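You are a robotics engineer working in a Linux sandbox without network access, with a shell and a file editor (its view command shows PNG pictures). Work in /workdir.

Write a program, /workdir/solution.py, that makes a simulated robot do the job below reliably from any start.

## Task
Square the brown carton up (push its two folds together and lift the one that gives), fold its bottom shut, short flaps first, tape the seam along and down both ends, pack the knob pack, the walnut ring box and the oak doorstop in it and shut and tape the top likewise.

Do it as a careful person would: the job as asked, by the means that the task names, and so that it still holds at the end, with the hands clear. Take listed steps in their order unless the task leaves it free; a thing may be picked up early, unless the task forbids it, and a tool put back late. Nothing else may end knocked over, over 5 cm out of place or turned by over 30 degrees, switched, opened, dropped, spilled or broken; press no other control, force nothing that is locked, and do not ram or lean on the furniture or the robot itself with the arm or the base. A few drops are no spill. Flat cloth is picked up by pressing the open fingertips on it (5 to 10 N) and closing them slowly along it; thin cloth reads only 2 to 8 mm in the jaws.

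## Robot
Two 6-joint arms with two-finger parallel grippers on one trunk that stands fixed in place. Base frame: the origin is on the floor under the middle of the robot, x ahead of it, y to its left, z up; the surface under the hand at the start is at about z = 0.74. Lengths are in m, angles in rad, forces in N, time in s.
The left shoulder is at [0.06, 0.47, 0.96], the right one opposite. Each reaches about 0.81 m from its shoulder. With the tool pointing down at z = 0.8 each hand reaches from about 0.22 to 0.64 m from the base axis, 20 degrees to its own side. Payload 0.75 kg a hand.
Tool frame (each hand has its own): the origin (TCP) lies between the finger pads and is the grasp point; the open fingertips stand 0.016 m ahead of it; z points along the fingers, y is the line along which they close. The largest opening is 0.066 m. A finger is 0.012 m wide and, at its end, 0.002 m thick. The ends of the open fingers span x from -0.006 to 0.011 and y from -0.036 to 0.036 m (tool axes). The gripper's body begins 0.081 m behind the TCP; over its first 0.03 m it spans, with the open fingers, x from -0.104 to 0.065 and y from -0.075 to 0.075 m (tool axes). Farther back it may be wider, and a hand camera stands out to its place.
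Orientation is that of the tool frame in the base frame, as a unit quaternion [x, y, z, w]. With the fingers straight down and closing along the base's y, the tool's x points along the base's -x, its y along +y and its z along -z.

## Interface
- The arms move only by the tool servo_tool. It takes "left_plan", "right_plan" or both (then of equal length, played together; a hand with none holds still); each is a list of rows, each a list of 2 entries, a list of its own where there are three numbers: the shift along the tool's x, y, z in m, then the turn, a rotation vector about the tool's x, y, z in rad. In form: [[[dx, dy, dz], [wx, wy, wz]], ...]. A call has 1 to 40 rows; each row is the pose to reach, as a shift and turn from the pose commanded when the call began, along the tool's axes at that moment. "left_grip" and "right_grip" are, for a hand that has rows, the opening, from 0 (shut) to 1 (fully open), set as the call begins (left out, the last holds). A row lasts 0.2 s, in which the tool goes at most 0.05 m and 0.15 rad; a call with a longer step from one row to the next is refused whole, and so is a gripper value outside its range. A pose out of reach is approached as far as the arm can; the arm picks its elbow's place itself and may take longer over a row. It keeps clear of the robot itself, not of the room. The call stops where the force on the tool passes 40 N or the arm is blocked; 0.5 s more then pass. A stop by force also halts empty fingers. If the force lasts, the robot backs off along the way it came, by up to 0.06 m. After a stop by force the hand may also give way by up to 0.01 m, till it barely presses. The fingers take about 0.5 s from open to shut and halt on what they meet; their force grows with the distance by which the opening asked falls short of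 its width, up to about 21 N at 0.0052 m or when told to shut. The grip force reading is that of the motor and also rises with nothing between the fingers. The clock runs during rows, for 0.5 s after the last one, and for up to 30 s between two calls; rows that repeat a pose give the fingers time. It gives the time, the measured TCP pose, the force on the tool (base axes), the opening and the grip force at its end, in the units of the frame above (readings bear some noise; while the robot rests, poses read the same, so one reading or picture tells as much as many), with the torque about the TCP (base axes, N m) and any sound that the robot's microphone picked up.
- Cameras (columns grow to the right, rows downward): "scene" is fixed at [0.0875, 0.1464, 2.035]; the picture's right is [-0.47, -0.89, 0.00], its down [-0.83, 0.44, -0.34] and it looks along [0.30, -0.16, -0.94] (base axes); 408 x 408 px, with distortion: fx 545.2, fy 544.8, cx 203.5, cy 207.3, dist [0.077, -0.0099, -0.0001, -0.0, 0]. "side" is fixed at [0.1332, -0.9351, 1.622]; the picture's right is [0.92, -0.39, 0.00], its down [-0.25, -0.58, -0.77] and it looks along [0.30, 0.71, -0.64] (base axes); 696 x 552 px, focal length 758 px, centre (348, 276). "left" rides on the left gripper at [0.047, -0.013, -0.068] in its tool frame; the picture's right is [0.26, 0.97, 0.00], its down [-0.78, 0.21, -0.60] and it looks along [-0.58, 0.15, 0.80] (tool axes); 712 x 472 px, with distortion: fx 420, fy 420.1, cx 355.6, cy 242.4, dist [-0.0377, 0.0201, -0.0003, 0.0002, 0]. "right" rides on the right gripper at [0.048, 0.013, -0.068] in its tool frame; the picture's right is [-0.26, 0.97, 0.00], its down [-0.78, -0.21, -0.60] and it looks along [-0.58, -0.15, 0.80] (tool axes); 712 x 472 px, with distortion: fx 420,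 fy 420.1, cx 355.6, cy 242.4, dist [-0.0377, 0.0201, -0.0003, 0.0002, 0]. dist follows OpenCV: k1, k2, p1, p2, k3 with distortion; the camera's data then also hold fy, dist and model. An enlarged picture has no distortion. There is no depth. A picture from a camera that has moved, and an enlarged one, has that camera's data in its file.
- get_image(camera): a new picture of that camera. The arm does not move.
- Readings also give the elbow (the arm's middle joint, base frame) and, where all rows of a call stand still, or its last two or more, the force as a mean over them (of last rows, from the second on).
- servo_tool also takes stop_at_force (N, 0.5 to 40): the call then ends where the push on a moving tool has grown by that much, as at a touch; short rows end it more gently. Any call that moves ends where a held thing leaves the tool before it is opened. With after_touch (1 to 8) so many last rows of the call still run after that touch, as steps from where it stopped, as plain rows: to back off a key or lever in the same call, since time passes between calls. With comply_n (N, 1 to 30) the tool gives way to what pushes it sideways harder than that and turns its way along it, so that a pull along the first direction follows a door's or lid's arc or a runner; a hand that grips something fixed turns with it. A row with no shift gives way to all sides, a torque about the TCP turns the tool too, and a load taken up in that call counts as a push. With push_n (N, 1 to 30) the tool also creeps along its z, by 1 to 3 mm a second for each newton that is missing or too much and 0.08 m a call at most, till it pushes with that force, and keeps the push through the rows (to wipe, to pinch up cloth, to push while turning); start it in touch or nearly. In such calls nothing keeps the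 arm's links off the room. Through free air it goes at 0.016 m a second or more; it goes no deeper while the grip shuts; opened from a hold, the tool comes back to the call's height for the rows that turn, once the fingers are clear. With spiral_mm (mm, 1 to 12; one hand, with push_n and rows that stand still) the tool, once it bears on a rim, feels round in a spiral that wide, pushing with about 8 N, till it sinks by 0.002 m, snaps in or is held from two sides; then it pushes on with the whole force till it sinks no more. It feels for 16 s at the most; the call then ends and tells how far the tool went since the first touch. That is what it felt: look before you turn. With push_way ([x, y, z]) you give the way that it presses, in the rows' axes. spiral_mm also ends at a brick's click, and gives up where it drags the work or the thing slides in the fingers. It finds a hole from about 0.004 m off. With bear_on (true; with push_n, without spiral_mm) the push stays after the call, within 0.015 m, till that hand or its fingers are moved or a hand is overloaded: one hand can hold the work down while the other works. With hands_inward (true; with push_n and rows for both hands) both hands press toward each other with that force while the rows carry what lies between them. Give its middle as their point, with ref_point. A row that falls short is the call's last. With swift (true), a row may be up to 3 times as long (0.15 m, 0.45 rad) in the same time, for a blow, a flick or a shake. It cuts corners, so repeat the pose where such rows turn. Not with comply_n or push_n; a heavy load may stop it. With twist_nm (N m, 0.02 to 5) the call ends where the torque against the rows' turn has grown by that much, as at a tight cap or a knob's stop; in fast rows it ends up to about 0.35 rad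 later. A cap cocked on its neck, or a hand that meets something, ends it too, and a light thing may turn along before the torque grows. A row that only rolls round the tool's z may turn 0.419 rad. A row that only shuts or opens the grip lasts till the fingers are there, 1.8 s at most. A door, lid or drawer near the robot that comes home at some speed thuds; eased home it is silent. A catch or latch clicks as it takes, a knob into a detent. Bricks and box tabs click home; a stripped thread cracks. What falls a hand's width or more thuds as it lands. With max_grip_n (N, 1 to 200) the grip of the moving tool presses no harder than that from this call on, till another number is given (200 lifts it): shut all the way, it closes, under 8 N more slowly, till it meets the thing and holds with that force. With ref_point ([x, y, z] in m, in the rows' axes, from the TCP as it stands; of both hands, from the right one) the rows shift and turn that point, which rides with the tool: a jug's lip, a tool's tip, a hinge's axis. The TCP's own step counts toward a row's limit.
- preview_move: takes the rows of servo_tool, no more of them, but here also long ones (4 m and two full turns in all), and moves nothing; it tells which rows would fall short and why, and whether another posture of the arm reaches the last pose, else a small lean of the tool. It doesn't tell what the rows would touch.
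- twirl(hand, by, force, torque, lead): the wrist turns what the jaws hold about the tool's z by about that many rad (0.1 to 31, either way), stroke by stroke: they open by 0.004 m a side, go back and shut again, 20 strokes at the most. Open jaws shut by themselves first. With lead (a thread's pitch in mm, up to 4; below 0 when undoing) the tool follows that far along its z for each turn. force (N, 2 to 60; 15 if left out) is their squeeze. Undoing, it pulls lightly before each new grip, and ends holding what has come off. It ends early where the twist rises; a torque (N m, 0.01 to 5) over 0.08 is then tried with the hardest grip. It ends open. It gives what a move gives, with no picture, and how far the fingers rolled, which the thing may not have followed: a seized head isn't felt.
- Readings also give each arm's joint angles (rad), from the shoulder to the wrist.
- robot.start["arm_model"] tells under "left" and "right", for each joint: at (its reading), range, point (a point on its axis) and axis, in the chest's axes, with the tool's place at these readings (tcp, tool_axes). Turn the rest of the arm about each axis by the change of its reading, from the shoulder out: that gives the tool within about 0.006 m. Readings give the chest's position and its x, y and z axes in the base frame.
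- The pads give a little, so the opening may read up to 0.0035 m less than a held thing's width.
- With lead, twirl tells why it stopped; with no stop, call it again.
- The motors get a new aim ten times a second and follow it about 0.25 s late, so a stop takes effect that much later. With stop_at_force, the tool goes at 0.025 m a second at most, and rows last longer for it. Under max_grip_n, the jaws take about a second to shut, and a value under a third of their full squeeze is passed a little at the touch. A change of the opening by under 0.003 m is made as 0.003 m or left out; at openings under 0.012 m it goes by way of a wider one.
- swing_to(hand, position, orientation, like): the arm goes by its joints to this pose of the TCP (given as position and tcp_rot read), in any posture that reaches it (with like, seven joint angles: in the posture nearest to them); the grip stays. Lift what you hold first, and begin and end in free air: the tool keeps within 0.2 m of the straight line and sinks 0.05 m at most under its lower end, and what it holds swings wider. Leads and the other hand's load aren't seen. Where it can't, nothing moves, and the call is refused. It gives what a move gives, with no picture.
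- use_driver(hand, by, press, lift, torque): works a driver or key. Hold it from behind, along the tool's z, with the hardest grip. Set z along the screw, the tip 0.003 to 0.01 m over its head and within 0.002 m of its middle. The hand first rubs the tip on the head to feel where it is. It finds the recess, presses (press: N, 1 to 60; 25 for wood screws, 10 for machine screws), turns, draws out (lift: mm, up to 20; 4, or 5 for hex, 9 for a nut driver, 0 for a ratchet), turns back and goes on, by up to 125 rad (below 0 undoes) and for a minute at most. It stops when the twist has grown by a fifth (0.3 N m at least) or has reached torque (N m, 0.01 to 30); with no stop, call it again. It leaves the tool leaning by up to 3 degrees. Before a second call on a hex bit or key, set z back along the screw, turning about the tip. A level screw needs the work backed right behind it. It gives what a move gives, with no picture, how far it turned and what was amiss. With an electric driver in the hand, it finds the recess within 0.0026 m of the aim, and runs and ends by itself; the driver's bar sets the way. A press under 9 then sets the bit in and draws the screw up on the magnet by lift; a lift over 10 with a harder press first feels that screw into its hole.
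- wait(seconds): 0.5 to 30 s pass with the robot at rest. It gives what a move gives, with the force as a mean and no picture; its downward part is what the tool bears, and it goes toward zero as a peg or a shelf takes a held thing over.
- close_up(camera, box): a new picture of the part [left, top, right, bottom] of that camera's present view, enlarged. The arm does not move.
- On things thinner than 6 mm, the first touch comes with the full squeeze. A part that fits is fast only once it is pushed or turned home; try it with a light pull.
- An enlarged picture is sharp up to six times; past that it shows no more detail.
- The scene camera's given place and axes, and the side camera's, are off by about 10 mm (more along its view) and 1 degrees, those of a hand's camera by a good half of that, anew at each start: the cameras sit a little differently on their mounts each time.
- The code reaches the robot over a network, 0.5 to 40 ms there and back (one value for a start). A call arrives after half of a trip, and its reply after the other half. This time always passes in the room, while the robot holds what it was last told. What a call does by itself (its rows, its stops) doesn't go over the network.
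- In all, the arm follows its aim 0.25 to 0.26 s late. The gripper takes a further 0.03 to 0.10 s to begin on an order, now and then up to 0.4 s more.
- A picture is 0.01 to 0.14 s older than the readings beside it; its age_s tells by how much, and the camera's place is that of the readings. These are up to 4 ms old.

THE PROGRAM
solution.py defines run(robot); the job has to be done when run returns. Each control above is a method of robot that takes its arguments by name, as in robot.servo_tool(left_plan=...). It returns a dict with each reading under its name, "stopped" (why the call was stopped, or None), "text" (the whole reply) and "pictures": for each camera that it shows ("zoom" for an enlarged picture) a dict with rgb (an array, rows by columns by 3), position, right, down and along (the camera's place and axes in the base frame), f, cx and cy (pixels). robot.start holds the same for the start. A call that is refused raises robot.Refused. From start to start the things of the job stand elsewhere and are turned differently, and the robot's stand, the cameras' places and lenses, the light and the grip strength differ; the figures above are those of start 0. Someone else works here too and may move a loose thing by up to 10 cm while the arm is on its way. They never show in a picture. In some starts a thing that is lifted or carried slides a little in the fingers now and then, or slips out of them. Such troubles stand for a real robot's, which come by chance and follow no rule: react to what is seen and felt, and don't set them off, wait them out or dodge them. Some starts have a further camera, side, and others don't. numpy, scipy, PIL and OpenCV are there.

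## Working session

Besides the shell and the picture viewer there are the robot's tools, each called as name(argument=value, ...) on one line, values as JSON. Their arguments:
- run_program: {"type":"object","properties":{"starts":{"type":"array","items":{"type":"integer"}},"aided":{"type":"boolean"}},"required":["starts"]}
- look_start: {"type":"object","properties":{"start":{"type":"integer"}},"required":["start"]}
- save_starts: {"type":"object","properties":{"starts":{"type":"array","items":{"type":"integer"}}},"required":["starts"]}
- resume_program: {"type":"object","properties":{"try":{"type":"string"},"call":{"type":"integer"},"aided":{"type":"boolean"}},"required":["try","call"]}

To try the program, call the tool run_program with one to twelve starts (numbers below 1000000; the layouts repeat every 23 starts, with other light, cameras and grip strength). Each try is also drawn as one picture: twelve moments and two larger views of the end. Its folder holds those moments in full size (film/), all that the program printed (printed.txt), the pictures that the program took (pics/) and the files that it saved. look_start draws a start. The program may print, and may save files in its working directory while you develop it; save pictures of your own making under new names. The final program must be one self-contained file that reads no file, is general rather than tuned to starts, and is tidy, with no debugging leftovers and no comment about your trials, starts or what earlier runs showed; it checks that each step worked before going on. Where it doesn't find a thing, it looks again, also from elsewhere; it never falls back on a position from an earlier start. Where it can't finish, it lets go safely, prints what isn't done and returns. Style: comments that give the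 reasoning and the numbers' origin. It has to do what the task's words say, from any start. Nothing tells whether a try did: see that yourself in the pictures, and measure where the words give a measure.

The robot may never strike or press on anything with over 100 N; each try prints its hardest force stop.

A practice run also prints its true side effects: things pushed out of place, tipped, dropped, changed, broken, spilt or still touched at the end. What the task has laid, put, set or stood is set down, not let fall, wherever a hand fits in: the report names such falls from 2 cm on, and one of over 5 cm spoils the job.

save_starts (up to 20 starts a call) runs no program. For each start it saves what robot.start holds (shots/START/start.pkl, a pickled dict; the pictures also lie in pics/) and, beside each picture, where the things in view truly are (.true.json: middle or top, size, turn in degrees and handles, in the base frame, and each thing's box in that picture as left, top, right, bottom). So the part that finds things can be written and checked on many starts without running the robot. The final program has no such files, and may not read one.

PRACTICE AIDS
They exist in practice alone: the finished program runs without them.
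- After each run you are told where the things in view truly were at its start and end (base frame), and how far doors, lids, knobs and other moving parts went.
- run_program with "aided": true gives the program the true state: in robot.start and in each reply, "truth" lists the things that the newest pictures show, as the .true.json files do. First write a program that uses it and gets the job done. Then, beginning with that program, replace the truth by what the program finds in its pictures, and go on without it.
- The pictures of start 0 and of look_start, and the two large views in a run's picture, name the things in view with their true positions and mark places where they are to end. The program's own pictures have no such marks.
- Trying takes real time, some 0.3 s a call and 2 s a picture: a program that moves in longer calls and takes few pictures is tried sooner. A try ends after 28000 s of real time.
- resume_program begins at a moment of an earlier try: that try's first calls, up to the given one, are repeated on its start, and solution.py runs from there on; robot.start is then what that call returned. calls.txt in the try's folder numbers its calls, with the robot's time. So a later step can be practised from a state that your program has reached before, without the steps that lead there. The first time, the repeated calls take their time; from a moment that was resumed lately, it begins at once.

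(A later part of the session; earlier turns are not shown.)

View /workdir/dev/m.png

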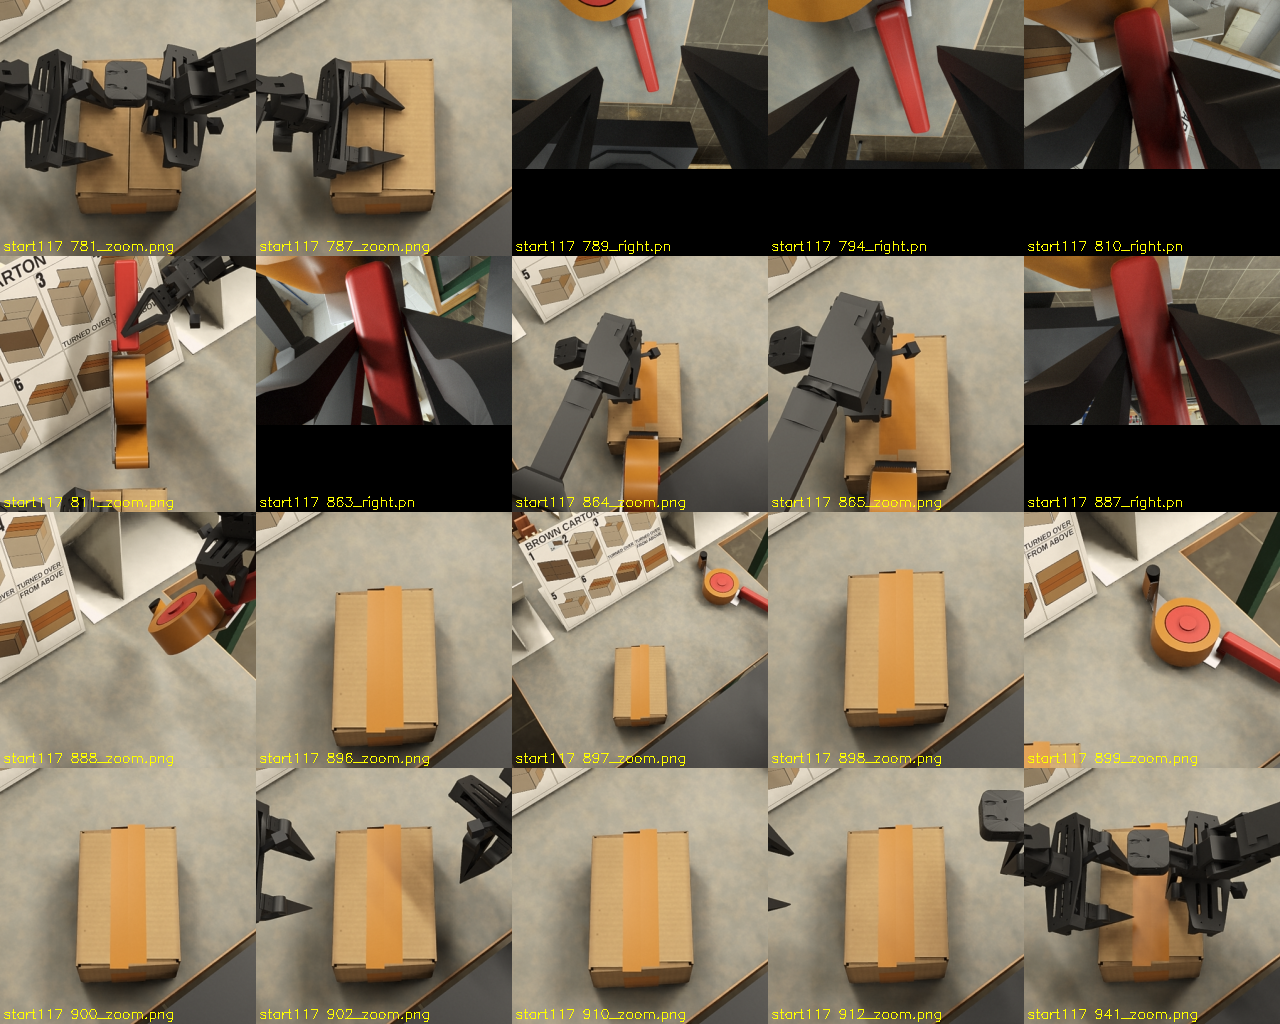

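run_program(starts=[124,125,126,127,128,129,130,131,132,133,134,135])

```text
start 124: the program ran to its end; ended at 1553 s after 882 calls; force stops 0; side effects: none; picture: runs/114_start124/film.png
truly, at the start (base frame, m): knob pack middle [0.423, -0.036, 0.756], turned 14.0 degrees; brown carton inside top [0.44, -0.207, 0.808], turned -128.0 degrees; walnut ring box middle [0.398, 0.048, 0.759], turned -91.0 degrees; oak doorstop middle [0.503, 0.094, 0.757], turned 129.0 degrees; brown carton back top flap middle [0.458, -0.386, 0.75], turned to 0.0 degrees (shut 90.0, open 0.0); brown carton back wall middle [0.394, -0.336, 0.75], turned to 178.0 degrees (shut 90.0, open 0.0); brown carton right top flap middle [0.436, -0.407, 0.744], turned to -0.0 degrees (shut 90.0, open 0.0); brown carton right wall middle [0.375, -0.36, 0.744], turned to 2.0 degrees (shut 90.0, open 0.0); brown carton back bottom flap middle [0.329, -0.286, 0.75], turned to 0.0 degrees (shut 90.0, open 0.0); brown carton right bottom flap middle [0.314, -0.312, 0.744], turned to -0.0 degrees (shut 90.0, open 0.0); brown carton front top flap middle [0.537, -0.283, 0.742], turned to 0.0 degrees (shut 90.0, open 0.0); red tape gun middle [0.475, -0.539, 0.769], turned 11.0 degrees; brown carton left top flap middle [0.553, -0.257, 0.748], turned to 0.0 degrees (shut 90.0, open 0.0); brown carton left wall middle [0.492, -0.209, 0.748], turned to 2.0 degrees (shut 90.0, open 0.0); brown carton front bottom flap middle [0.409, -0.183, 0.742], turned to 0.0 degrees (shut 90.0, open 0.0); brown carton left bottom flap middle [0.43, -0.162, 0.748], turned to 0.0 degrees (shut 90.0, open 0.0)
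truly, at the end (base frame, m): brown carton middle [0.32, -0.091, 0.79], turned 145.0 degrees; knob pack middle [0.409, -0.068, 0.763], turned -126.0 degrees; brown carton inside top [0.358, -0.037, 0.748], turned 145.0 degrees; walnut ring box middle [0.374, -0.006, 0.763], turned -125.0 degrees; oak doorstop middle [0.304, -0.004, 0.764], turned -125.0 degrees; red tape gun middle [0.469, -0.541, 0.769], turned 11.0 degrees
truly, parts that move: brown carton back top flap turns from 90 (shut) to 0 (open) degrees: 0 at the start, -1.3 to 90.4 on the way, 90.4 at the end; brown carton back wall turns from 90 (shut) to 0 (open) degrees: 178 at the start, 45 to 178 on the way, 93 at the end; brown carton right top flap turns from 90 (shut) to 0 (open) degrees: -0 at the start, -0 to 142.2 on the way, 90 at the end; brown carton right wall turns from 90 (shut) to 0 (open) degrees: 2 at the start, 2 to 135.1 on the way, 87 at the end; brown carton back bottom flap turns from 90 (shut) to 0 (open) degrees: 0 at the start, 0 to 90.4 on the way, 90 at the end; brown carton right bottom flap turns from 90 (shut) to 0 (open) degrees: -0 at the start, -10.8 to 147 on the way, 89.7 at the end; brown carton front top flap turns from 90 (shut) to 0 (open) degrees: 0 at the start, -1.8 to 90.4 on the way, 90.2 at the end; brown carton left top flap turns from 90 (shut) to 0 (open) degrees: 0 at the start, 0 to 145.3 on the way, 90.1 at the end
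The carton is packed, shut and taped.

start 125: the program ran to its end; ended at 1584 s after 890 calls; force stops 0; side effects: none; picture: runs/114_start125/film.png
truly, at the start (base frame, m): brown carton middle [0.455, -0.186, 0.742], turned -74.0 degrees; knob pack middle [0.524, 0.018, 0.756], turned 136.0 degrees; brown carton inside top [0.415, -0.198, 0.808], turned -74.0 degrees; walnut ring box middle [0.325, -0.009, 0.759], turned 9.0 degrees; oak doorstop middle [0.459, 0.124, 0.757], turned 167.0 degrees; brown carton back bottom flap middle [0.412, -0.333, 0.75], turned to 0.0 degrees (shut 90.0, open 0.0); brown carton back wall middle [0.491, -0.311, 0.75], turned to 178.0 degrees (shut 90.0, open 0.0); red tape gun middle [0.457, -0.492, 0.769], turned 5.0 degrees; brown carton back top flap middle [0.569, -0.289, 0.75], turned to 0.0 degrees (shut 90.0, open 0.0); brown carton front bottom flap middle [0.377, -0.208, 0.742], turned to 0.0 degrees (shut 90.0, open 0.0); brown carton left bottom flap middle [0.372, -0.178, 0.748], turned to 0.0 degrees (shut 90.0, open 0.0); brown carton left wall middle [0.447, -0.157, 0.748], turned to 2.0 degrees (shut 90.0, open 0.0); brown carton front top flap middle [0.533, -0.164, 0.742], turned to 0.0 degrees (shut 90.0, open 0.0); brown carton left top flap middle [0.521, -0.136, 0.748], turned to 0.0 degrees (shut 90.0, open 0.0); carton leaflet middle [0.742, -0.212, 0.873], turned -90.0 degrees
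truly, at the end (base frame, m): brown carton middle [0.321, -0.087, 0.79], turned 146.0 degrees; knob pack middle [0.408, -0.074, 0.763], turned 55.0 degrees; brown carton inside top [0.358, -0.032, 0.748], turned 146.0 degrees; walnut ring box middle [0.371, -0.001, 0.763], turned -33.0 degrees; oak doorstop middle [0.304, 0.004, 0.764], turned -122.0 degrees; red tape gun middle [0.452, -0.493, 0.769], turned 4.0 degrees
truly, parts that move: brown carton back bottom flap turns from 90 (shut) to 0 (open) degrees: 0 at the start, -1.1 to 90.4 on the way, 90 at the end; brown carton back wall turns from 90 (shut) to 0 (open) degrees: 178 at the start, 45 to 178 on the way, 91.8 at the end; brown carton back top flap turns from 90 (shut) to 0 (open) degrees: 0 at the start, -2.2 to 90.4 on the way, 90.4 at the end; brown carton front bottom flap turns from 90 (shut) to 0 (open) degrees: 0 at the start, -0.2 to 90.4 on the way, 90 at the end; brown carton left bottom flap turns from 90 (shut) to 0 (open) degrees: 0 at the start, -12.6 to 147.3 on the way, 89.7 at the end; brown carton left wall turns from 90 (shut) to 0 (open) degrees: 2 at the start, 2 to 135 on the way, 88.2 at the end; brown carton front top flap turns from 90 (shut) to 0 (open) degrees: 0 at the start, -0.6 to 90.4 on the way, 90.3 at the end; brown carton left top flap turns from 90 (shut) to 0 (open) degrees: 0 at the start, 0 to 145.4 on the way, 90 at the end
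Trouble: stopped in row 8 (right hand): the held thing left the tool; the commanded pose is now the measured one
The carton is packed, shut and taped.

start 126: the program ran to its end; ended at 1439 s after 784 calls; force stops 0; side effects: none; picture: runs/114_start126/film.png
truly, at the start (base frame, m): brown carton middle [0.413, -0.073, 0.742], turned -68.0 degrees; knob pack middle [0.596, 0.125, 0.756], turned -99.0 degrees; brown carton inside top [0.374, -0.089, 0.808], turned -68.0 degrees; walnut ring box middle [0.349, 0.153, 0.759], turned 140.0 degrees; oak doorstop middle [0.467, 0.136, 0.757], turned -4.0 degrees; brown carton left bottom flap middle [0.33, -0.074, 0.748], turned to 0.0 degrees (shut 90.0, open 0.0); brown carton front bottom flap middle [0.337, -0.104, 0.742], turned to 0.0 degrees (shut 90.0, open 0.0); brown carton left wall middle [0.402, -0.045, 0.748], turned to 2.0 degrees (shut 90.0, open 0.0); brown carton back bottom flap middle [0.386, -0.224, 0.75], turned to 0.0 degrees (shut 90.0, open 0.0); brown carton back wall middle [0.461, -0.194, 0.75], turned to 178.0 degrees (shut 90.0, open 0.0); brown carton left top flap middle [0.474, -0.016, 0.748], turned to 0.0 degrees (shut 90.0, open 0.0); brown carton right bottom flap middle [0.401, -0.251, 0.744], turned to -0.0 degrees (shut 90.0, open 0.0); brown carton front top flap middle [0.488, -0.043, 0.742], turned to 0.0 degrees (shut 90.0, open 0.0); brown carton right wall middle [0.473, -0.222, 0.744], turned to 2.0 degrees (shut 90.0, open 0.0); brown carton back top flap middle [0.537, -0.163, 0.75], turned to 0.0 degrees (shut 90.0, open 0.0); brown carton right top flap middle [0.544, -0.193, 0.744], turned to -0.0 degrees (shut 90.0, open 0.0)
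truly, at the end (base frame, m): brown carton middle [0.325, -0.087, 0.79], turned 147.0 degrees; knob pack middle [0.408, -0.071, 0.763], turned -125.0 degrees; brown carton inside top [0.361, -0.031, 0.748], turned 147.0 degrees; walnut ring box middle [0.374, -0.001, 0.763], turned 57.0 degrees; oak doorstop middle [0.301, 0.001, 0.764], turned -122.0 degrees; red tape gun middle [0.462, -0.436, 0.769], turned 24.0 degrees
truly, parts that move: brown carton left bottom flap turns from 90 (shut) to 0 (open) degrees: 0 at the start, -11.5 to 148.1 on the way, 89.7 at the end; brown carton front bottom flap turns from 90 (shut) to 0 (open) degrees: 0 at the start, 0 to 90.4 on the way, 90 at the end; brown carton left wall turns from 90 (shut) to 0 (open) degrees: 2 at the start, 2 to 135 on the way, 87.3 at the end; brown carton back bottom flap turns from 90 (shut) to 0 (open) degrees: 0 at the start, 0 to 90.4 on the way, 90 at the end; brown carton back wall turns from 90 (shut) to 0 (open) degrees: 178 at the start, 45 to 178 on the way, 92.7 at the end; brown carton left top flap turns from 90 (shut) to 0 (open) degrees: 0 at the start, 0 to 145.3 on the way, 90 at the end; brown carton right bottom flap turns from 90 (shut) to 0 (open) degrees: -0 at the start, -11.7 to 147.1 on the way, 89.7 at the end; brown carton front top flap turns from 90 (shut) to 0 (open) degrees: 0 at the start, -3.3 to 90.4 on the way, 90.2 at the end
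The carton is packed, shut and taped.

start 127: the program ran to its end; ended at 1503 s after 809 calls; force stops 0; side effects: none; picture: runs/114_start127/film.png
truly, at the start (base frame, m): brown carton middle [0.415, -0.146, 0.742], turned -78.0 degrees; knob pack middle [0.491, 0.047, 0.756], turned 176.0 degrees; brown carton inside top [0.373, -0.155, 0.808], turned -78.0 degrees; walnut ring box middle [0.545, 0.129, 0.759], turned -49.0 degrees; oak doorstop middle [0.336, 0.127, 0.757], turned 179.0 degrees; brown carton back bottom flap middle [0.362, -0.29, 0.75], turned to 0.0 degrees (shut 90.0, open 0.0); brown carton front bottom flap middle [0.335, -0.163, 0.742], turned to 0.0 degrees (shut 90.0, open 0.0); brown carton left bottom flap middle [0.333, -0.133, 0.748], turned to 0.0 degrees (shut 90.0, open 0.0); brown carton back wall middle [0.442, -0.273, 0.75], turned to 178.0 degrees (shut 90.0, open 0.0); brown carton left wall middle [0.408, -0.117, 0.748], turned to 2.0 degrees (shut 90.0, open 0.0); brown carton back top flap middle [0.521, -0.256, 0.75], turned to 0.0 degrees (shut 90.0, open 0.0); brown carton left top flap middle [0.484, -0.1, 0.748], turned to 0.0 degrees (shut 90.0, open 0.0); brown carton front top flap middle [0.494, -0.129, 0.742], turned to 0.0 degrees (shut 90.0, open 0.0); red tape gun middle [0.421, -0.497, 0.769], turned 10.0 degrees; carton leaflet middle [0.711, -0.205, 0.873], turned -88.0 degrees
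truly, at the end (base frame, m): brown carton middle [0.329, -0.086, 0.79], turned 145.0 degrees; knob pack middle [0.412, -0.078, 0.763], turned 56.0 degrees; brown carton inside top [0.367, -0.032, 0.748], turned 145.0 degrees; walnut ring box middle [0.344, -0.058, 0.763], turned -125.0 degrees; oak doorstop middle [0.317, 0.004, 0.764], turned 52.0 degrees; red tape gun middle [0.42, -0.497, 0.769], turned 10.0 degrees
truly, parts that move: brown carton back bottom flap turns from 90 (shut) to 0 (open) degrees: 0 at the start, 0 to 90.4 on the way, 90 at the end; brown carton front bottom flap turns from 90 (shut) to 0 (open) degrees: 0 at the start, 0 to 90.4 on the way, 90 at the end; brown carton left bottom flap turns from 90 (shut) to 0 (open) degrees: 0 at the start, -12.3 to 147.7 on the way, 89.7 at the end; brown carton back wall turns from 90 (shut) to 0 (open) degrees: 178 at the start, 45 to 178 on the way, 91.7 at the end; brown carton left wall turns from 90 (shut) to 0 (open) degrees: 2 at the start, 2 to 135 on the way, 88.3 at the end; brown carton back top flap turns from 90 (shut) to 0 (open) degrees: 0 at the start, -1.9 to 90.4 on the way, 90.4 at the end; brown carton left top flap turns from 90 (shut) to 0 (open) degrees: 0 at the start, -0.7 to 145.3 on the way, 90.2 at the end; brown carton front top flap turns from 90 (shut) to 0 (open) degrees: 0 at the start, -1.6 to 90.5 on the way, 90.3 at the end
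The carton is packed, shut and taped.

start 128: the program ran to its end; ended at 1594 s after 861 calls; force stops 0; side effects: none; picture: runs/114_start128/film.png
truly, at the start (base frame, m): brown carton middle [0.39, -0.09, 0.742], turned -90.0 degrees; knob pack middle [0.55, 0.005, 0.756], turned 97.0 degrees; brown carton inside top [0.348, -0.09, 0.808], turned -90.0 degrees; walnut ring box middle [0.393, 0.183, 0.759], turned 20.0 degrees; oak doorstop middle [0.466, 0.117, 0.757], turned 88.0 degrees; brown carton back bottom flap middle [0.309, -0.22, 0.75], turned to 0.0 degrees (shut 90.0, open 0.0); brown carton front bottom flap middle [0.309, -0.09, 0.742], turned to 0.0 degrees (shut 90.0, open 0.0); brown carton left bottom flap middle [0.313, -0.06, 0.748], turned to 0.0 degrees (shut 90.0, open 0.0); brown carton back wall middle [0.39, -0.22, 0.75], turned to 178.0 degrees (shut 90.0, open 0.0); brown carton left wall middle [0.39, -0.06, 0.748], turned to 2.0 degrees (shut 90.0, open 0.0); brown carton back top flap middle [0.471, -0.22, 0.75], turned to 0.0 degrees (shut 90.0, open 0.0); brown carton left top flap middle [0.467, -0.06, 0.748], turned to 0.0 degrees (shut 90.0, open 0.0); brown carton front top flap middle [0.471, -0.09, 0.742], turned to 0.0 degrees (shut 90.0, open 0.0); red tape gun middle [0.434, -0.461, 0.769], turned 10.0 degrees; carton leaflet middle [0.719, -0.155, 0.873], turned -90.0 degrees
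truly, at the end (base frame, m): brown carton middle [0.33, -0.092, 0.79], turned 145.0 degrees; knob pack middle [0.424, -0.064, 0.763], turned -122.0 degrees; brown carton inside top [0.368, -0.038, 0.748], turned 145.0 degrees; walnut ring box middle [0.345, -0.061, 0.764], turned -125.0 degrees; oak doorstop middle [0.311, -0.006, 0.764], turned -122.0 degrees; red tape gun middle [0.443, -0.46, 0.769], turned 10.0 degrees
truly, parts that move: brown carton back bottom flap turns from 90 (shut) to 0 (open) degrees: 0 at the start, 0 to 90.4 on the way, 90 at the end; brown carton front bottom flap turns from 90 (shut) to 0 (open) degrees: 0 at the start, 0 to 90.5 on the way, 90 at the end; brown carton left bottom flap turns from 90 (shut) to 0 (open) degrees: 0 at the start, -10.4 to 147.4 on the way, 89.7 at the end; brown carton back wall turns from 90 (shut) to 0 (open) degrees: 178 at the start, 45 to 178 on the way, 92.7 at the end; brown carton left wall turns from 90 (shut) to 0 (open) degrees: 2 at the start, 2 to 135 on the way, 87.3 at the end; brown carton back top flap turns from 90 (shut) to 0 (open) degrees: 0 at the start, -0.6 to 90.4 on the way, 90.4 at the end; brown carton left top flap turns from 90 (shut) to 0 (open) degrees: 0 at the start, 0 to 142.8 on the way, 90 at the end; brown carton front top flap turns from 90 (shut) to 0 (open) degrees: 0 at the start, -1.1 to 90.4 on the way, 90.3 at the end
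Trouble: there is no way to get at the oak doorstop
The carton is packed, shut and taped.

start 129: the program ran to its end; ended at 1505 s after 818 calls; force stops 0; side effects: none; picture: runs/114_start129/film.png
truly, at the start (base frame, m): brown carton middle [0.424, -0.128, 0.742], turned -81.0 degrees; knob pack middle [0.612, 0.048, 0.756], turned -90.0 degrees; brown carton inside top [0.382, -0.135, 0.808], turned -81.0 degrees; walnut ring box middle [0.373, 0.04, 0.759], turned -61.0 degrees; oak doorstop middle [0.467, 0.191, 0.757], turned 178.0 degrees; brown carton back bottom flap middle [0.363, -0.269, 0.75], turned to 0.0 degrees (shut 90.0, open 0.0); brown carton front bottom flap middle [0.343, -0.141, 0.742], turned to 0.0 degrees (shut 90.0, open 0.0); brown carton left bottom flap middle [0.343, -0.11, 0.748], turned to 0.0 degrees (shut 90.0, open 0.0); brown carton back wall middle [0.444, -0.257, 0.75], turned to 178.0 degrees (shut 90.0, open 0.0); brown carton left wall middle [0.419, -0.099, 0.748], turned to 2.0 degrees (shut 90.0, open 0.0); brown carton back top flap middle [0.524, -0.244, 0.75], turned to 0.0 degrees (shut 90.0, open 0.0); brown carton front top flap middle [0.504, -0.116, 0.742], turned to 0.0 degrees (shut 90.0, open 0.0); brown carton left top flap middle [0.496, -0.087, 0.748], turned to 0.0 degrees (shut 90.0, open 0.0); red tape gun middle [0.498, -0.439, 0.769], turned 15.0 degrees
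truly, at the end (base frame, m): brown carton middle [0.328, -0.093, 0.79], turned 147.0 degrees; knob pack middle [0.41, -0.08, 0.763], turned -123.0 degrees; brown carton inside top [0.364, -0.037, 0.748], turned 147.0 degrees; walnut ring box middle [0.377, -0.003, 0.763], turned -34.0 degrees; oak doorstop middle [0.305, -0.001, 0.764], turned -122.0 degrees; red tape gun middle [0.497, -0.441, 0.769], turned 15.0 degrees
truly, parts that move: brown carton back bottom flap turns from 90 (shut) to 0 (open) degrees: 0 at the start, 0 to 90.4 on the way, 90 at the end; brown carton front bottom flap turns from 90 (shut) to 0 (open) degrees: 0 at the start, -1.6 to 90.4 on the way, 90 at the end; brown carton left bottom flap turns from 90 (shut) to 0 (open) degrees: 0 at the start, -12.9 to 147.2 on the way, 89.7 at the end; brown carton back wall turns from 90 (shut) to 0 (open) degrees: 178 at the start, 45 to 178 on the way, 93 at the end; brown carton left wall turns from 90 (shut) to 0 (open) degrees: 2 at the start, 2 to 135 on the way, 87 at the end; brown carton back top flap turns from 90 (shut) to 0 (open) degrees: 0 at the start, -2.8 to 90.4 on the way, 90.4 at the end; brown carton front top flap turns from 90 (shut) to 0 (open) degrees: 0 at the start, -3.3 to 90.4 on the way, 90.3 at the end; brown carton left top flap turns from 90 (shut) to 0 (open) degrees: 0 at the start, 0 to 145.3 on the way, 90.1 at the end
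The carton is packed, shut and taped.

start 130: the program ran to its end; ended at 1138 s after 596 calls; force stops 0; side effects: parcel gun on the floor; picture: runs/114_start130/film.png
truly, at the start (base frame, m): brown carton middle [0.475, -0.118, 0.742], turned -103.0 degrees; knob pack middle [0.572, 0.123, 0.756], turned 60.0 degrees; brown carton inside top [0.434, -0.109, 0.808], turned -103.0 degrees; walnut ring box middle [0.322, 0.053, 0.759], turned 0.0 degrees; oak doorstop middle [0.476, 0.123, 0.757], turned -94.0 degrees; brown carton back bottom flap middle [0.368, -0.228, 0.75], turned to 0.0 degrees (shut 90.0, open 0.0); brown carton front bottom flap middle [0.396, -0.101, 0.742], turned to 0.0 degrees (shut 90.0, open 0.0); brown carton left bottom flap middle [0.406, -0.072, 0.748], turned to 0.0 degrees (shut 90.0, open 0.0); brown carton back wall middle [0.447, -0.245, 0.75], turned to 178.0 degrees (shut 90.0, open 0.0); brown carton right bottom flap middle [0.365, -0.258, 0.744], turned to -0.0 degrees (shut 90.0, open 0.0); brown carton left wall middle [0.482, -0.089, 0.748], turned to 2.0 degrees (shut 90.0, open 0.0); brown carton right wall middle [0.44, -0.275, 0.744], turned to 2.0 degrees (shut 90.0, open 0.0); brown carton back top flap middle [0.526, -0.263, 0.75], turned to 0.0 degrees (shut 90.0, open 0.0); brown carton front top flap middle [0.555, -0.136, 0.742], turned to 0.0 degrees (shut 90.0, open 0.0); brown carton left top flap middle [0.557, -0.106, 0.748], turned to 0.0 degrees (shut 90.0, open 0.0); red tape gun middle [0.466, -0.438, 0.769], turned 18.0 degrees
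truly, at the end (base frame, m): brown carton middle [0.32, -0.109, 0.854], turned -34.0 degrees; knob pack middle [0.572, 0.123, 0.756], turned 60.0 degrees; brown carton inside top [0.358, -0.054, 0.896], turned -34.0 degrees; walnut ring box middle [0.534, 0.207, 0.759], turned -151.0 degrees; oak doorstop middle [0.476, 0.123, 0.757], turned -94.0 degrees
truly, parts that move: brown carton back bottom flap turns from 90 (shut) to 0 (open) degrees: 0 at the start, -1.8 to 90.4 on the way, 90.4 at the end; brown carton front bottom flap turns from 90 (shut) to 0 (open) degrees: 0 at the start, -1.2 to 90.4 on the way, 90.3 at the end; brown carton left bottom flap turns from 90 (shut) to 0 (open) degrees: 0 at the start, -12.1 to 147.8 on the way, 90.1 at the end; brown carton back wall turns from 90 (shut) to 0 (open) degrees: 178 at the start, 45 to 178 on the way, 93 at the end; brown carton right bottom flap turns from 90 (shut) to 0 (open) degrees: -0 at the start, -11 to 147.3 on the way, 90 at the end; brown carton left wall turns from 90 (shut) to 0 (open) degrees: 2 at the start, 2 to 135 on the way, 87 at the end; brown carton right wall turns from 90 (shut) to 0 (open) degrees: 2 at the start, 2 to 135 on the way, 87 at the end; brown carton back top flap turns from 90 (shut) to 0 (open) degrees: 0 at the start, -3.4 to 3.4 on the way, 1.9 at the end
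Trouble: stopped in row 13 (right hand): the held thing left the tool; the commanded pose is now the measured one
Trouble: the tape gun is not to be had
Trouble: the tape gun is not to be had
Trouble: the tape gun is not to be had
Not done: shutting and taping the bottom; turning it over; packing the first item; packing the second item; packing the third item; shutting and taping the top

start 131: the program ran to its end; ended at 1525 s after 848 calls; force stops 0; side effects: none; picture: runs/114_start131/film.png
truly, at the start (base frame, m): brown carton middle [0.39, -0.19, 0.742], turned -90.0 degrees; knob pack middle [0.43, -0.012, 0.756], turned -11.0 degrees; brown carton inside top [0.348, -0.19, 0.808], turned -90.0 degrees; walnut ring box middle [0.325, -0.052, 0.759], turned 31.0 degrees; oak doorstop middle [0.307, 0.065, 0.757], turned 31.0 degrees; red tape gun middle [0.434, -0.561, 0.769], turned 10.0 degrees; brown carton back wall middle [0.39, -0.32, 0.75], turned to 178.0 degrees (shut 90.0, open 0.0); brown carton back top flap middle [0.471, -0.32, 0.75], turned to 0.0 degrees (shut 90.0, open 0.0); brown carton back bottom flap middle [0.309, -0.32, 0.75], turned to 0.0 degrees (shut 90.0, open 0.0); brown carton left bottom flap middle [0.312, -0.16, 0.748], turned to 0.0 degrees (shut 90.0, open 0.0); brown carton left wall middle [0.39, -0.16, 0.748], turned to 2.0 degrees (shut 90.0, open 0.0); brown carton left top flap middle [0.467, -0.16, 0.748], turned to 0.0 degrees (shut 90.0, open 0.0); brown carton front bottom flap middle [0.309, -0.19, 0.742], turned to 0.0 degrees (shut 90.0, open 0.0); brown carton front top flap middle [0.471, -0.19, 0.742], turned to 0.0 degrees (shut 90.0, open 0.0); carton leaflet middle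 [0.719, -0.255, 0.873], turned -90.0 degrees; drawer leaflet middle [0.711, 0.2, 0.873], turned 90.0 degrees
truly, at the end (base frame, m): brown carton middle [0.322, -0.09, 0.79], turned 145.0 degrees; knob pack middle [0.417, -0.059, 0.763], turned 58.0 degrees; brown carton inside top [0.36, -0.035, 0.748], turned 145.0 degrees; walnut ring box middle [0.373, -0.003, 0.763], turned -34.0 degrees; oak doorstop middle [0.31, 0.006, 0.764], turned 53.0 degrees; red tape gun middle [0.433, -0.564, 0.769], turned 10.0 degrees
truly, parts that move: brown carton back wall turns from 90 (shut) to 0 (open) degrees: 178 at the start, 45 to 178 on the way, 93 at the end; brown carton back top flap turns from 90 (shut) to 0 (open) degrees: 0 at the start, -1.3 to 90.4 on the way, 90.4 at the end; brown carton back bottom flap turns from 90 (shut) to 0 (open) degrees: 0 at the start, 0 to 90.4 on the way, 90 at the end; brown carton left bottom flap turns from 90 (shut) to 0 (open) degrees: 0 at the start, -12.6 to 147.3 on the way, 89.7 at the end; brown carton left wall turns from 90 (shut) to 0 (open) degrees: 2 at the start, 2 to 135 on the way, 87 at the end; brown carton left top flap turns from 90 (shut) to 0 (open) degrees: 0 at the start, 0 to 145.2 on the way, 90.1 at the end; brown carton front bottom flap turns from 90 (shut) to 0 (open) degrees: 0 at the start, 0 to 90.4 on the way, 90 at the end; brown carton front top flap turns from 90 (shut) to 0 (open) degrees: 0 at the start, -1.1 to 90.4 on the way, 90.2 at the end
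The carton is packed, shut and taped.

start 132: the program ran to its end; ended at 1471 s after 816 calls; force stops 0; side effects: none; picture: runs/114_start132/film.png
truly, at the start (base frame, m): brown carton middle [0.412, -0.168, 0.742], turned -92.0 degrees; knob pack middle [0.593, -0.142, 0.756], turned 108.0 degrees; brown carton inside top [0.37, -0.167, 0.808], turned -92.0 degrees; walnut ring box middle [0.308, 0.076, 0.759], turned 121.0 degrees; oak doorstop middle [0.498, 0.006, 0.757], turned -101.0 degrees; brown carton back bottom flap middle [0.325, -0.295, 0.75], turned to 0.0 degrees (shut 90.0, open 0.0); brown carton back wall middle [0.406, -0.298, 0.75], turned to 178.0 degrees (shut 90.0, open 0.0); brown carton right bottom flap middle [0.328, -0.325, 0.744], turned to -0.0 degrees (shut 90.0, open 0.0); brown carton front bottom flap middle [0.33, -0.165, 0.742], turned to 0.0 degrees (shut 90.0, open 0.0); brown carton left bottom flap middle [0.336, -0.135, 0.748], turned to 0.0 degrees (shut 90.0, open 0.0); brown carton right wall middle [0.405, -0.329, 0.744], turned to 2.0 degrees (shut 90.0, open 0.0); brown carton left wall middle [0.413, -0.138, 0.748], turned to 2.0 degrees (shut 90.0, open 0.0); brown carton back top flap middle [0.487, -0.302, 0.75], turned to 0.0 degrees (shut 90.0, open 0.0); brown carton right top flap middle [0.482, -0.332, 0.744], turned to -0.0 degrees (shut 90.0, open 0.0); brown carton front top flap middle [0.493, -0.172, 0.742], turned to 0.0 degrees (shut 90.0, open 0.0); brown carton left top flap middle [0.49, -0.142, 0.748], turned to 0.0 degrees (shut 90.0, open 0.0)
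truly, at the end (base frame, m): brown carton middle [0.318, -0.098, 0.79], turned 146.0 degrees; knob pack middle [0.399, -0.086, 0.763], turned -123.0 degrees; brown carton inside top [0.355, -0.042, 0.748], turned 146.0 degrees; walnut ring box middle [0.369, -0.016, 0.763], turned 147.0 degrees; oak doorstop middle [0.302, -0.01, 0.764], turned 53.0 degrees; red tape gun middle [0.46, -0.48, 0.769], turned 3.0 degrees
truly, parts that move: brown carton back bottom flap turns from 90 (shut) to 0 (open) degrees: 0 at the start, 0 to 90.5 on the way, 90 at the end; brown carton back wall turns from 90 (shut) to 0 (open) degrees: 178 at the start, 45 to 178 on the way, 91.4 at the end; brown carton right bottom flap turns from 90 (shut) to 0 (open) degrees: -0 at the start, -11 to 147.3 on the way, 89.7 at the end; brown carton front bottom flap turns from 90 (shut) to 0 (open) degrees: 0 at the start, 0 to 90.5 on the way, 90 at the end; brown carton left bottom flap turns from 90 (shut) to 0 (open) degrees: 0 at the start, -12.5 to 146.9 on the way, 89.7 at the end; brown carton right wall turns from 90 (shut) to 0 (open) degrees: 2 at the start, 2 to 135 on the way, 88.6 at the end; brown carton left wall turns from 90 (shut) to 0 (open) degrees: 2 at the start, 2 to 135 on the way, 88.6 at the end; brown carton back top flap turns from 90 (shut) to 0 (open) degrees: 0 at the start, -2 to 90.5 on the way, 90.4 at the end
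The carton is packed, shut and taped.

start 133: the program ran to its end; ended at 1472 s after 817 calls; force stops 0; side effects: none; picture: runs/114_start133/film.png
truly, at the start (base frame, m): brown carton middle [0.341, -0.097, 0.742], turned -21.0 degrees; knob pack middle [0.433, 0.049, 0.756], turned 142.0 degrees; brown carton inside top [0.326, -0.136, 0.808], turned -21.0 degrees; walnut ring box middle [0.32, 0.132, 0.759], turned 68.0 degrees; oak doorstop middle [0.469, 0.224, 0.757], turned -31.0 degrees; brown carton left wall middle [0.313, -0.086, 0.748], turned to 2.0 degrees (shut 90.0, open 0.0); brown carton left bottom flap middle [0.285, -0.158, 0.748], turned to 0.0 degrees (shut 90.0, open 0.0); brown carton front bottom flap middle [0.312, -0.173, 0.742], turned to 0.0 degrees (shut 90.0, open 0.0); brown carton left top flap middle [0.342, -0.014, 0.748], turned to 0.0 degrees (shut 90.0, open 0.0); brown carton front top flap middle [0.371, -0.021, 0.742], turned to 0.0 degrees (shut 90.0, open 0.0); brown carton back wall middle [0.462, -0.145, 0.75], turned to 178.0 degrees (shut 90.0, open 0.0); brown carton back bottom flap middle [0.433, -0.22, 0.75], turned to 0.0 degrees (shut 90.0, open 0.0); brown carton right bottom flap middle [0.462, -0.228, 0.744], turned to -0.0 degrees (shut 90.0, open 0.0); brown carton back top flap middle [0.492, -0.069, 0.75], turned to 0.0 degrees (shut 90.0, open 0.0); red tape gun middle [0.423, -0.367, 0.769], turned 3.0 degrees; carton leaflet middle [0.71, -0.093, 0.873], turned -87.0 degrees
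truly, at the end (base frame, m): brown carton middle [0.329, -0.087, 0.79], turned 145.0 degrees; knob pack middle [0.414, -0.074, 0.763], turned 53.0 degrees; brown carton inside top [0.367, -0.032, 0.748], turned 145.0 degrees; walnut ring box middle [0.382, 0.0, 0.762], turned 145.0 degrees; oak doorstop middle [0.316, -0.004, 0.764], turned -127.0 degrees; red tape gun middle [0.419, -0.369, 0.769], turned 4.0 degrees
truly, parts that move: brown carton left wall turns from 90 (shut) to 0 (open) degrees: 2 at the start, 2 to 135 on the way, 87 at the end; brown carton left bottom flap turns from 90 (shut) to 0 (open) degrees: 0 at the start, -10.1 to 147.3 on the way, 89.7 at the end; brown carton front bottom flap turns from 90 (shut) to 0 (open) degrees: 0 at the start, 0 to 90.4 on the way, 90 at the end; brown carton left top flap turns from 90 (shut) to 0 (open) degrees: 0 at the start, 0 to 145.2 on the way, 90 at the end; brown carton front top flap turns from 90 (shut) to 0 (open) degrees: 0 at the start, -1.6 to 90.4 on the way, 90.3 at the end; brown carton back wall turns from 90 (shut) to 0 (open) degrees: 178 at the start, 45 to 178 on the way, 93 at the end; brown carton back bottom flap turns from 90 (shut) to 0 (open) degrees: 0 at the start, 0 to 90.4 on the way, 90 at the end; brown carton right bottom flap turns from 90 (shut) to 0 (open) degrees: -0 at the start, -13 to 147.2 on the way, 89.7 at the end
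The carton is packed, shut and taped.

start 134: the program ran to its end; ended at 1503 s after 815 calls; force stops 0; side effects: none; picture: runs/114_start134/film.png
truly, at the start (base frame, m): brown carton middle [0.467, -0.131, 0.742], turned -105.0 degrees; knob pack middle [0.501, 0.054, 0.756], turned -122.0 degrees; brown carton inside top [0.427, -0.12, 0.808], turned -105.0 degrees; walnut ring box middle [0.586, 0.173, 0.759], turned 112.0 degrees; oak doorstop middle [0.45, 0.17, 0.757], turned -4.0 degrees; brown carton back bottom flap middle [0.356, -0.236, 0.75], turned to 0.0 degrees (shut 90.0, open 0.0); brown carton front bottom flap middle [0.389, -0.11, 0.742], turned to 0.0 degrees (shut 90.0, open 0.0); brown carton left bottom flap middle [0.4, -0.082, 0.748], turned to 0.0 degrees (shut 90.0, open 0.0); brown carton right bottom flap middle [0.352, -0.266, 0.744], turned to -0.0 degrees (shut 90.0, open 0.0); brown carton back wall middle [0.435, -0.257, 0.75], turned to 178.0 degrees (shut 90.0, open 0.0); brown carton left wall middle [0.475, -0.102, 0.748], turned to 2.0 degrees (shut 90.0, open 0.0); brown carton right wall middle [0.427, -0.286, 0.744], turned to 2.0 degrees (shut 90.0, open 0.0); brown carton back top flap middle [0.513, -0.277, 0.75], turned to 0.0 degrees (shut 90.0, open 0.0); brown carton left top flap middle [0.55, -0.121, 0.748], turned to 0.0 degrees (shut 90.0, open 0.0); brown carton front top flap middle [0.546, -0.151, 0.742], turned to 0.0 degrees (shut 90.0, open 0.0); brown carton right top flap middle [0.502, -0.305, 0.744], turned to -0.0 degrees (shut 90.0, open 0.0)
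truly, at the end (base frame, m): brown carton middle [0.326, -0.089, 0.79], turned 145.0 degrees; knob pack middle [0.409, -0.078, 0.763], turned -124.0 degrees; brown carton inside top [0.365, -0.035, 0.748], turned 145.0 degrees; walnut ring box middle [0.344, -0.059, 0.764], turned -35.0 degrees; oak doorstop middle [0.31, -0.001, 0.764], turned -122.0 degrees; red tape gun middle [0.477, -0.46, 0.769], turned 12.0 degrees
truly, parts that move: brown carton back bottom flap turns from 90 (shut) to 0 (open) degrees: 0 at the start, 0 to 90.4 on the way, 90 at the end; brown carton front bottom flap turns from 90 (shut) to 0 (open) degrees: 0 at the start, 0 to 90.4 on the way, 90 at the end; brown carton left bottom flap turns from 90 (shut) to 0 (open) degrees: 0 at the start, -12.3 to 147.9 on the way, 89.7 at the end; brown carton right bottom flap turns from 90 (shut) to 0 (open) degrees: -0 at the start, -10.8 to 147.4 on the way, 89.7 at the end; brown carton back wall turns from 90 (shut) to 0 (open) degrees: 178 at the start, 45 to 178 on the way, 92.8 at the end; brown carton left wall turns from 90 (shut) to 0 (open) degrees: 2 at the start, 2 to 135 on the way, 87.2 at the end; brown carton right wall turns from 90 (shut) to 0 (open) degrees: 2 at the start, 2 to 135 on the way, 87.2 at the end; brown carton back top flap turns from 90 (shut) to 0 (open) degrees: 0 at the start, -0.6 to 90.4 on the way, 90.4 at the end
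The carton is packed, shut and taped.

start 135: the program ran to its end; ended at 1750 s after 966 calls; force stops 0; side effects: none; picture: runs/114_start135/film.png
truly, at the start (base frame, m): brown carton middle [0.44, -0.14, 0.742], turned -90.0 degrees; knob pack middle [0.612, -0.049, 0.756], turned 121.0 degrees; brown carton inside top [0.398, -0.14, 0.808], turned -90.0 degrees; walnut ring box middle [0.323, 0.123, 0.759], turned 63.0 degrees; oak doorstop middle [0.546, 0.146, 0.757], turned 141.0 degrees; brown carton back wall middle [0.44, -0.27, 0.75], turned to 178.0 degrees (shut 90.0, open 0.0); brown carton back bottom flap middle [0.359, -0.27, 0.75], turned to 0.0 degrees (shut 90.0, open 0.0); brown carton right wall middle [0.44, -0.3, 0.744], turned to 2.0 degrees (shut 90.0, open 0.0); brown carton right bottom flap middle [0.362, -0.3, 0.744], turned to -0.0 degrees (shut 90.0, open 0.0); brown carton back top flap middle [0.521, -0.27, 0.75], turned to 0.0 degrees (shut 90.0, open 0.0); brown carton right top flap middle [0.517, -0.3, 0.744], turned to -0.0 degrees (shut 90.0, open 0.0); brown carton front bottom flap middle [0.359, -0.14, 0.742], turned to 0.0 degrees (shut 90.0, open 0.0); brown carton left wall middle [0.44, -0.11, 0.748], turned to 2.0 degrees (shut 90.0, open 0.0); brown carton left bottom flap middle [0.363, -0.11, 0.748], turned to 0.0 degrees (shut 90.0, open 0.0); brown carton front top flap middle [0.521, -0.14, 0.742], turned to 0.0 degrees (shut 90.0, open 0.0); brown carton left top flap middle [0.517, -0.11, 0.748], turned to 0.0 degrees (shut 90.0, open 0.0)
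truly, at the end (base frame, m): brown carton middle [0.332, -0.094, 0.79], turned 147.0 degrees; knob pack middle [0.428, -0.063, 0.763], turned -124.0 degrees; brown carton inside top [0.368, -0.038, 0.748], turned 147.0 degrees; walnut ring box middle [0.348, -0.062, 0.762], turned 58.0 degrees; oak doorstop middle [0.312, -0.007, 0.764], turned -121.0 degrees; red tape gun middle [0.486, -0.513, 0.769], turned 10.0 degrees
truly, parts that move: brown carton back wall turns from 90 (shut) to 0 (open) degrees: 178 at the start, 45 to 178 on the way, 92.2 at the end; brown carton back bottom flap turns from 90 (shut) to 0 (open) degrees: 0 at the start, 0 to 90.5 on the way, 90 at the end; brown carton right wall turns from 90 (shut) to 0 (open) degrees: 2 at the start, 2 to 135.1 on the way, 87.8 at the end; brown carton right bottom flap turns from 90 (shut) to 0 (open) degrees: -0 at the start, -10.5 to 147.7 on the way, 89.7 at the end; brown carton back top flap turns from 90 (shut) to 0 (open) degrees: 0 at the start, -2.2 to 90.4 on the way, 90.4 at the end; brown carton right top flap turns from 90 (shut) to 0 (open) degrees: -0 at the start, -0 to 142.1 on the way, 90 at the end; brown carton front bottom flap turns from 90 (shut) to 0 (open) degrees: 0 at the start, 0 to 90.5 on the way, 90 at the end; brown carton left wall turns from 90 (shut) to 0 (open) degrees: 2 at the start, 2 to 135.1 on the way, 87.8 at the end
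The carton is packed, shut and taped.
```

View /workdir/runs/114_start130/film.png

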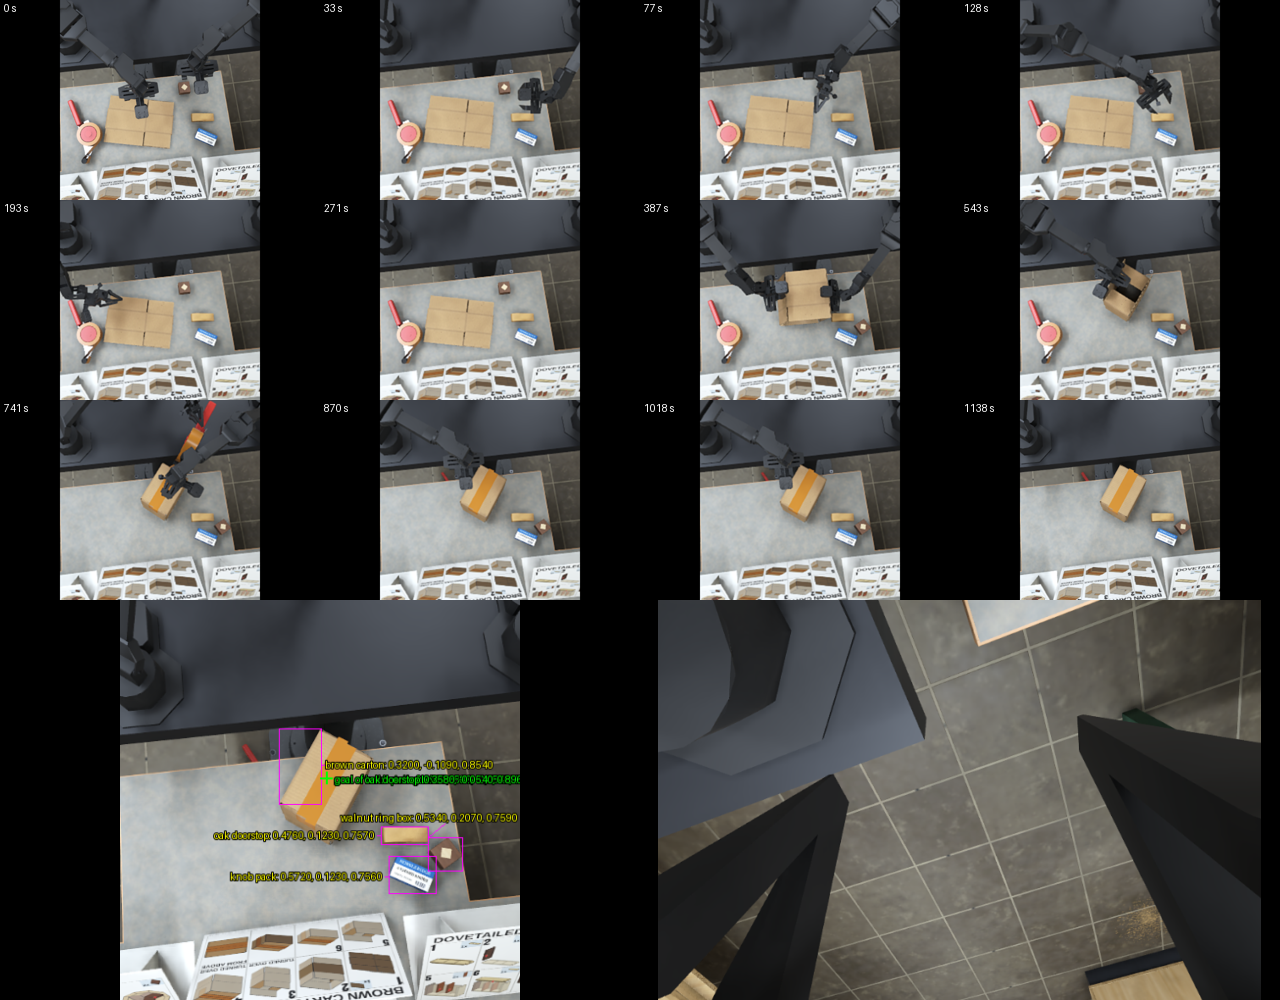

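```bash
cd /workdir; grep -n wait runs/114_start130/calls.txt; awk '$1>=335 && $1<=470' runs/114_start130/calls.txt | tr '\n' ';'; echo; ls runs/114_start130/pics/*.png | awk -F/ '{print $NF}' | sort -n | tr '\n' ' ' | sed 's/.png//g' | cut -c700-2200
```

```text
243:243 515.3 s wait
411:411 792.9 s wait
474:474 914.3 s wait
534:534 1025.0 s wait
594:594 1136.1 s wait
335 661.6 s servo_tool;336 664.1 s servo_tool;337 664.1 s get_image;338 664.2 s close_up;339 668.3 s servo_tool;340 669.2 s servo_tool;341 670.2 s servo_tool;342 672.5 s servo_tool;343 673.4 s servo_tool;344 675.0 s servo_tool;345 675.9 s servo_tool;346 677.4 s servo_tool;347 677.4 s get_image;348 677.5 s close_up;349 677.8 s close_up;350 679.6 s servo_tool;351 680.5 s servo_tool;352 682.0 s servo_tool;353 683.0 s servo_tool;354 684.5 s servo_tool;355 684.5 s get_image;356 684.6 s close_up;357 684.9 s close_up;358 693.0 s servo_tool;359 694.0 s servo_tool;360 694.0 s get_image;361 694.0 s close_up;362 695.9 s servo_tool;363 697.4 s servo_tool;364 698.5 s servo_tool;365 699.5 s servo_tool;366 701.8 s servo_tool;367 702.7 s servo_tool;368 703.6 s servo_tool;369 705.0 s servo_tool;370 705.9 s servo_tool;371 708.0 s servo_tool;372 708.9 s servo_tool;373 709.8 s servo_tool;374 711.4 s servo_tool;375 712.3 s servo_tool;376 713.2 s servo_tool;377 714.1 s servo_tool;378 715.0 s servo_tool;379 718.2 s servo_tool;380 719.1 s servo_tool;381 720.0 s servo_tool;382 721.0 s servo_tool;383 724.9 s servo_tool;384 725.8 s servo_tool;385 734.2 s servo_tool;386 735.5 s servo_tool;387 737.7 s servo_tool;388 738.7 s servo_tool;389 739.6 s servo_tool;390 740.5 s servo_tool;391 741.4 s servo_tool;392 743.0 s servo_tool;393 743.9 s servo_tool;394 743.9 s get_image;395 743.9 s close_up;396 744.2 s close_up;397 746.1 s servo_tool;398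 747.2 s servo_tool;399 748.8 s servo_tool;400 749.7 s servo_tool;401 751.2 s servo_tool;402 752.1 s servo_tool;403 760.7 s servo_tool;404 762.5 s servo_tool;405 767.4 s servo_tool;406 773.4 s servo_tool;407 779.1 s servo_tool;408 781.0 s servo_tool;409 787.6 s servo_tool;410 791.4 s servo_tool;411 792.9 s wait;412 795.3 s servo_tool;413 798.4 s servo_tool;414 799.1 s swing_to;415 799.9 s swing_to;416 799.9 s close_up;417 800.1 s close_up;418 800.3 s close_up;419 800.4 s close_up;420 800.6 s close_up;421 800.7 s close_up;422 800.9 s close_up;423 801.0 s close_up;424 801.3 s close_up;425 810.3 s servo_tool;426 811.2 s servo_tool;427 811.2 s get_image;428 814.8 s servo_tool;429 818.4 s servo_tool;430 818.4 s get_image;431 822.7 s servo_tool;432 827.4 s servo_tool;433 827.4 s get_image;434 830.1 s servo_tool;435 835.0 s servo_tool;436 835.0 s get_image;437 840.2 s servo_tool;438 840.3 s close_up;439 840.7 s close_up;440 840.8 s close_up;441 841.1 s close_up;442 841.2 s close_up;443 841.5 s close_up;444 847.4 s servo_tool;445 847.4 s get_image;446 851.8 s servo_tool;447 856.0 s servo_tool;448 856.0 s get_image;449 859.5 s servo_tool;450 862.5 s servo_tool;451 862.6 s get_image;452 865.3 s servo_tool;453 870.4 s servo_tool;454 870.4 s get_image;455 875.6 s servo_tool;456 875.6 s close_up;457 876.0 s close_up;458 876.2 s close_up;459 876.4 s close_up;460 876.6 s close_up;461 876.8 s close_up;462 882.7 s servo_tool;463 882.7 s get_image;464 887.6 s servo_tool;465 891.8 s servo_tool;466 891.8 s get_image;467 895.9 s servo_tool;468 898.9 s servo_tool;469 898.9 s get_image;470 902.3 s servo_tool;
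57_zoom 259_zoom 285_zoom 286_zoom 287_zoom 288_zoom 289_zoom 291_zoom 306_zoom 308_zoom 347_zoom 357_zoom 359_right 364_right 380_right 381_zoom 391_right 392_zoom 393_zoom 399_right 400_zoom 401_zoom 404_right 405_zoom 440_right 441_zoom 442_zoom 463_zoom 464_zoom 465_zoom 466_zoom 467_zoom 468_zoom 469_zoom 470_zoom 471_zoom 474_right 477_right 481_right 484_right 486_zoom 487_zoom 488_zoom 489_zoom 490_zoom 491_zoom 493_right 496_right 499_right 503_right 505_zoom 506_zoom 507_zoom 508_zoom 509_zoom 510_zoom 512_right 515_right 518_right 521_right 526_zoom 527_zoom 528_zoom 530_zoom 531_zoom 532_zoom 533_zoom 534_zoom 535_zoom 537_right 540_right 543_right 546_right 548_zoom 549_zoom 550_zoom 551_zoom 552_zoom 553_zoom 555_right 559_right 562_right 565_right 567_zoom 568_zoom 569_zoom 570_zoom 571_zoom 572_zoom 574_right 577_right 580_right 584_right 589_zoom 590_zoom 591_zoom 592_zoom 593_zoom 594_zoom 595_zoom 596_zoom 597_zoom 599_right 602_right 605_right 608_right 610_zoom 611_zoom 612_zoom 613_zoom 614_zoom 615_zoom 617_right 621_right 624_right 627_right 629_zoom 630_zoom 631_zoom 632_zoom 633_zoom 634_zoom 636_right 639_right 642_right 645_right 
```

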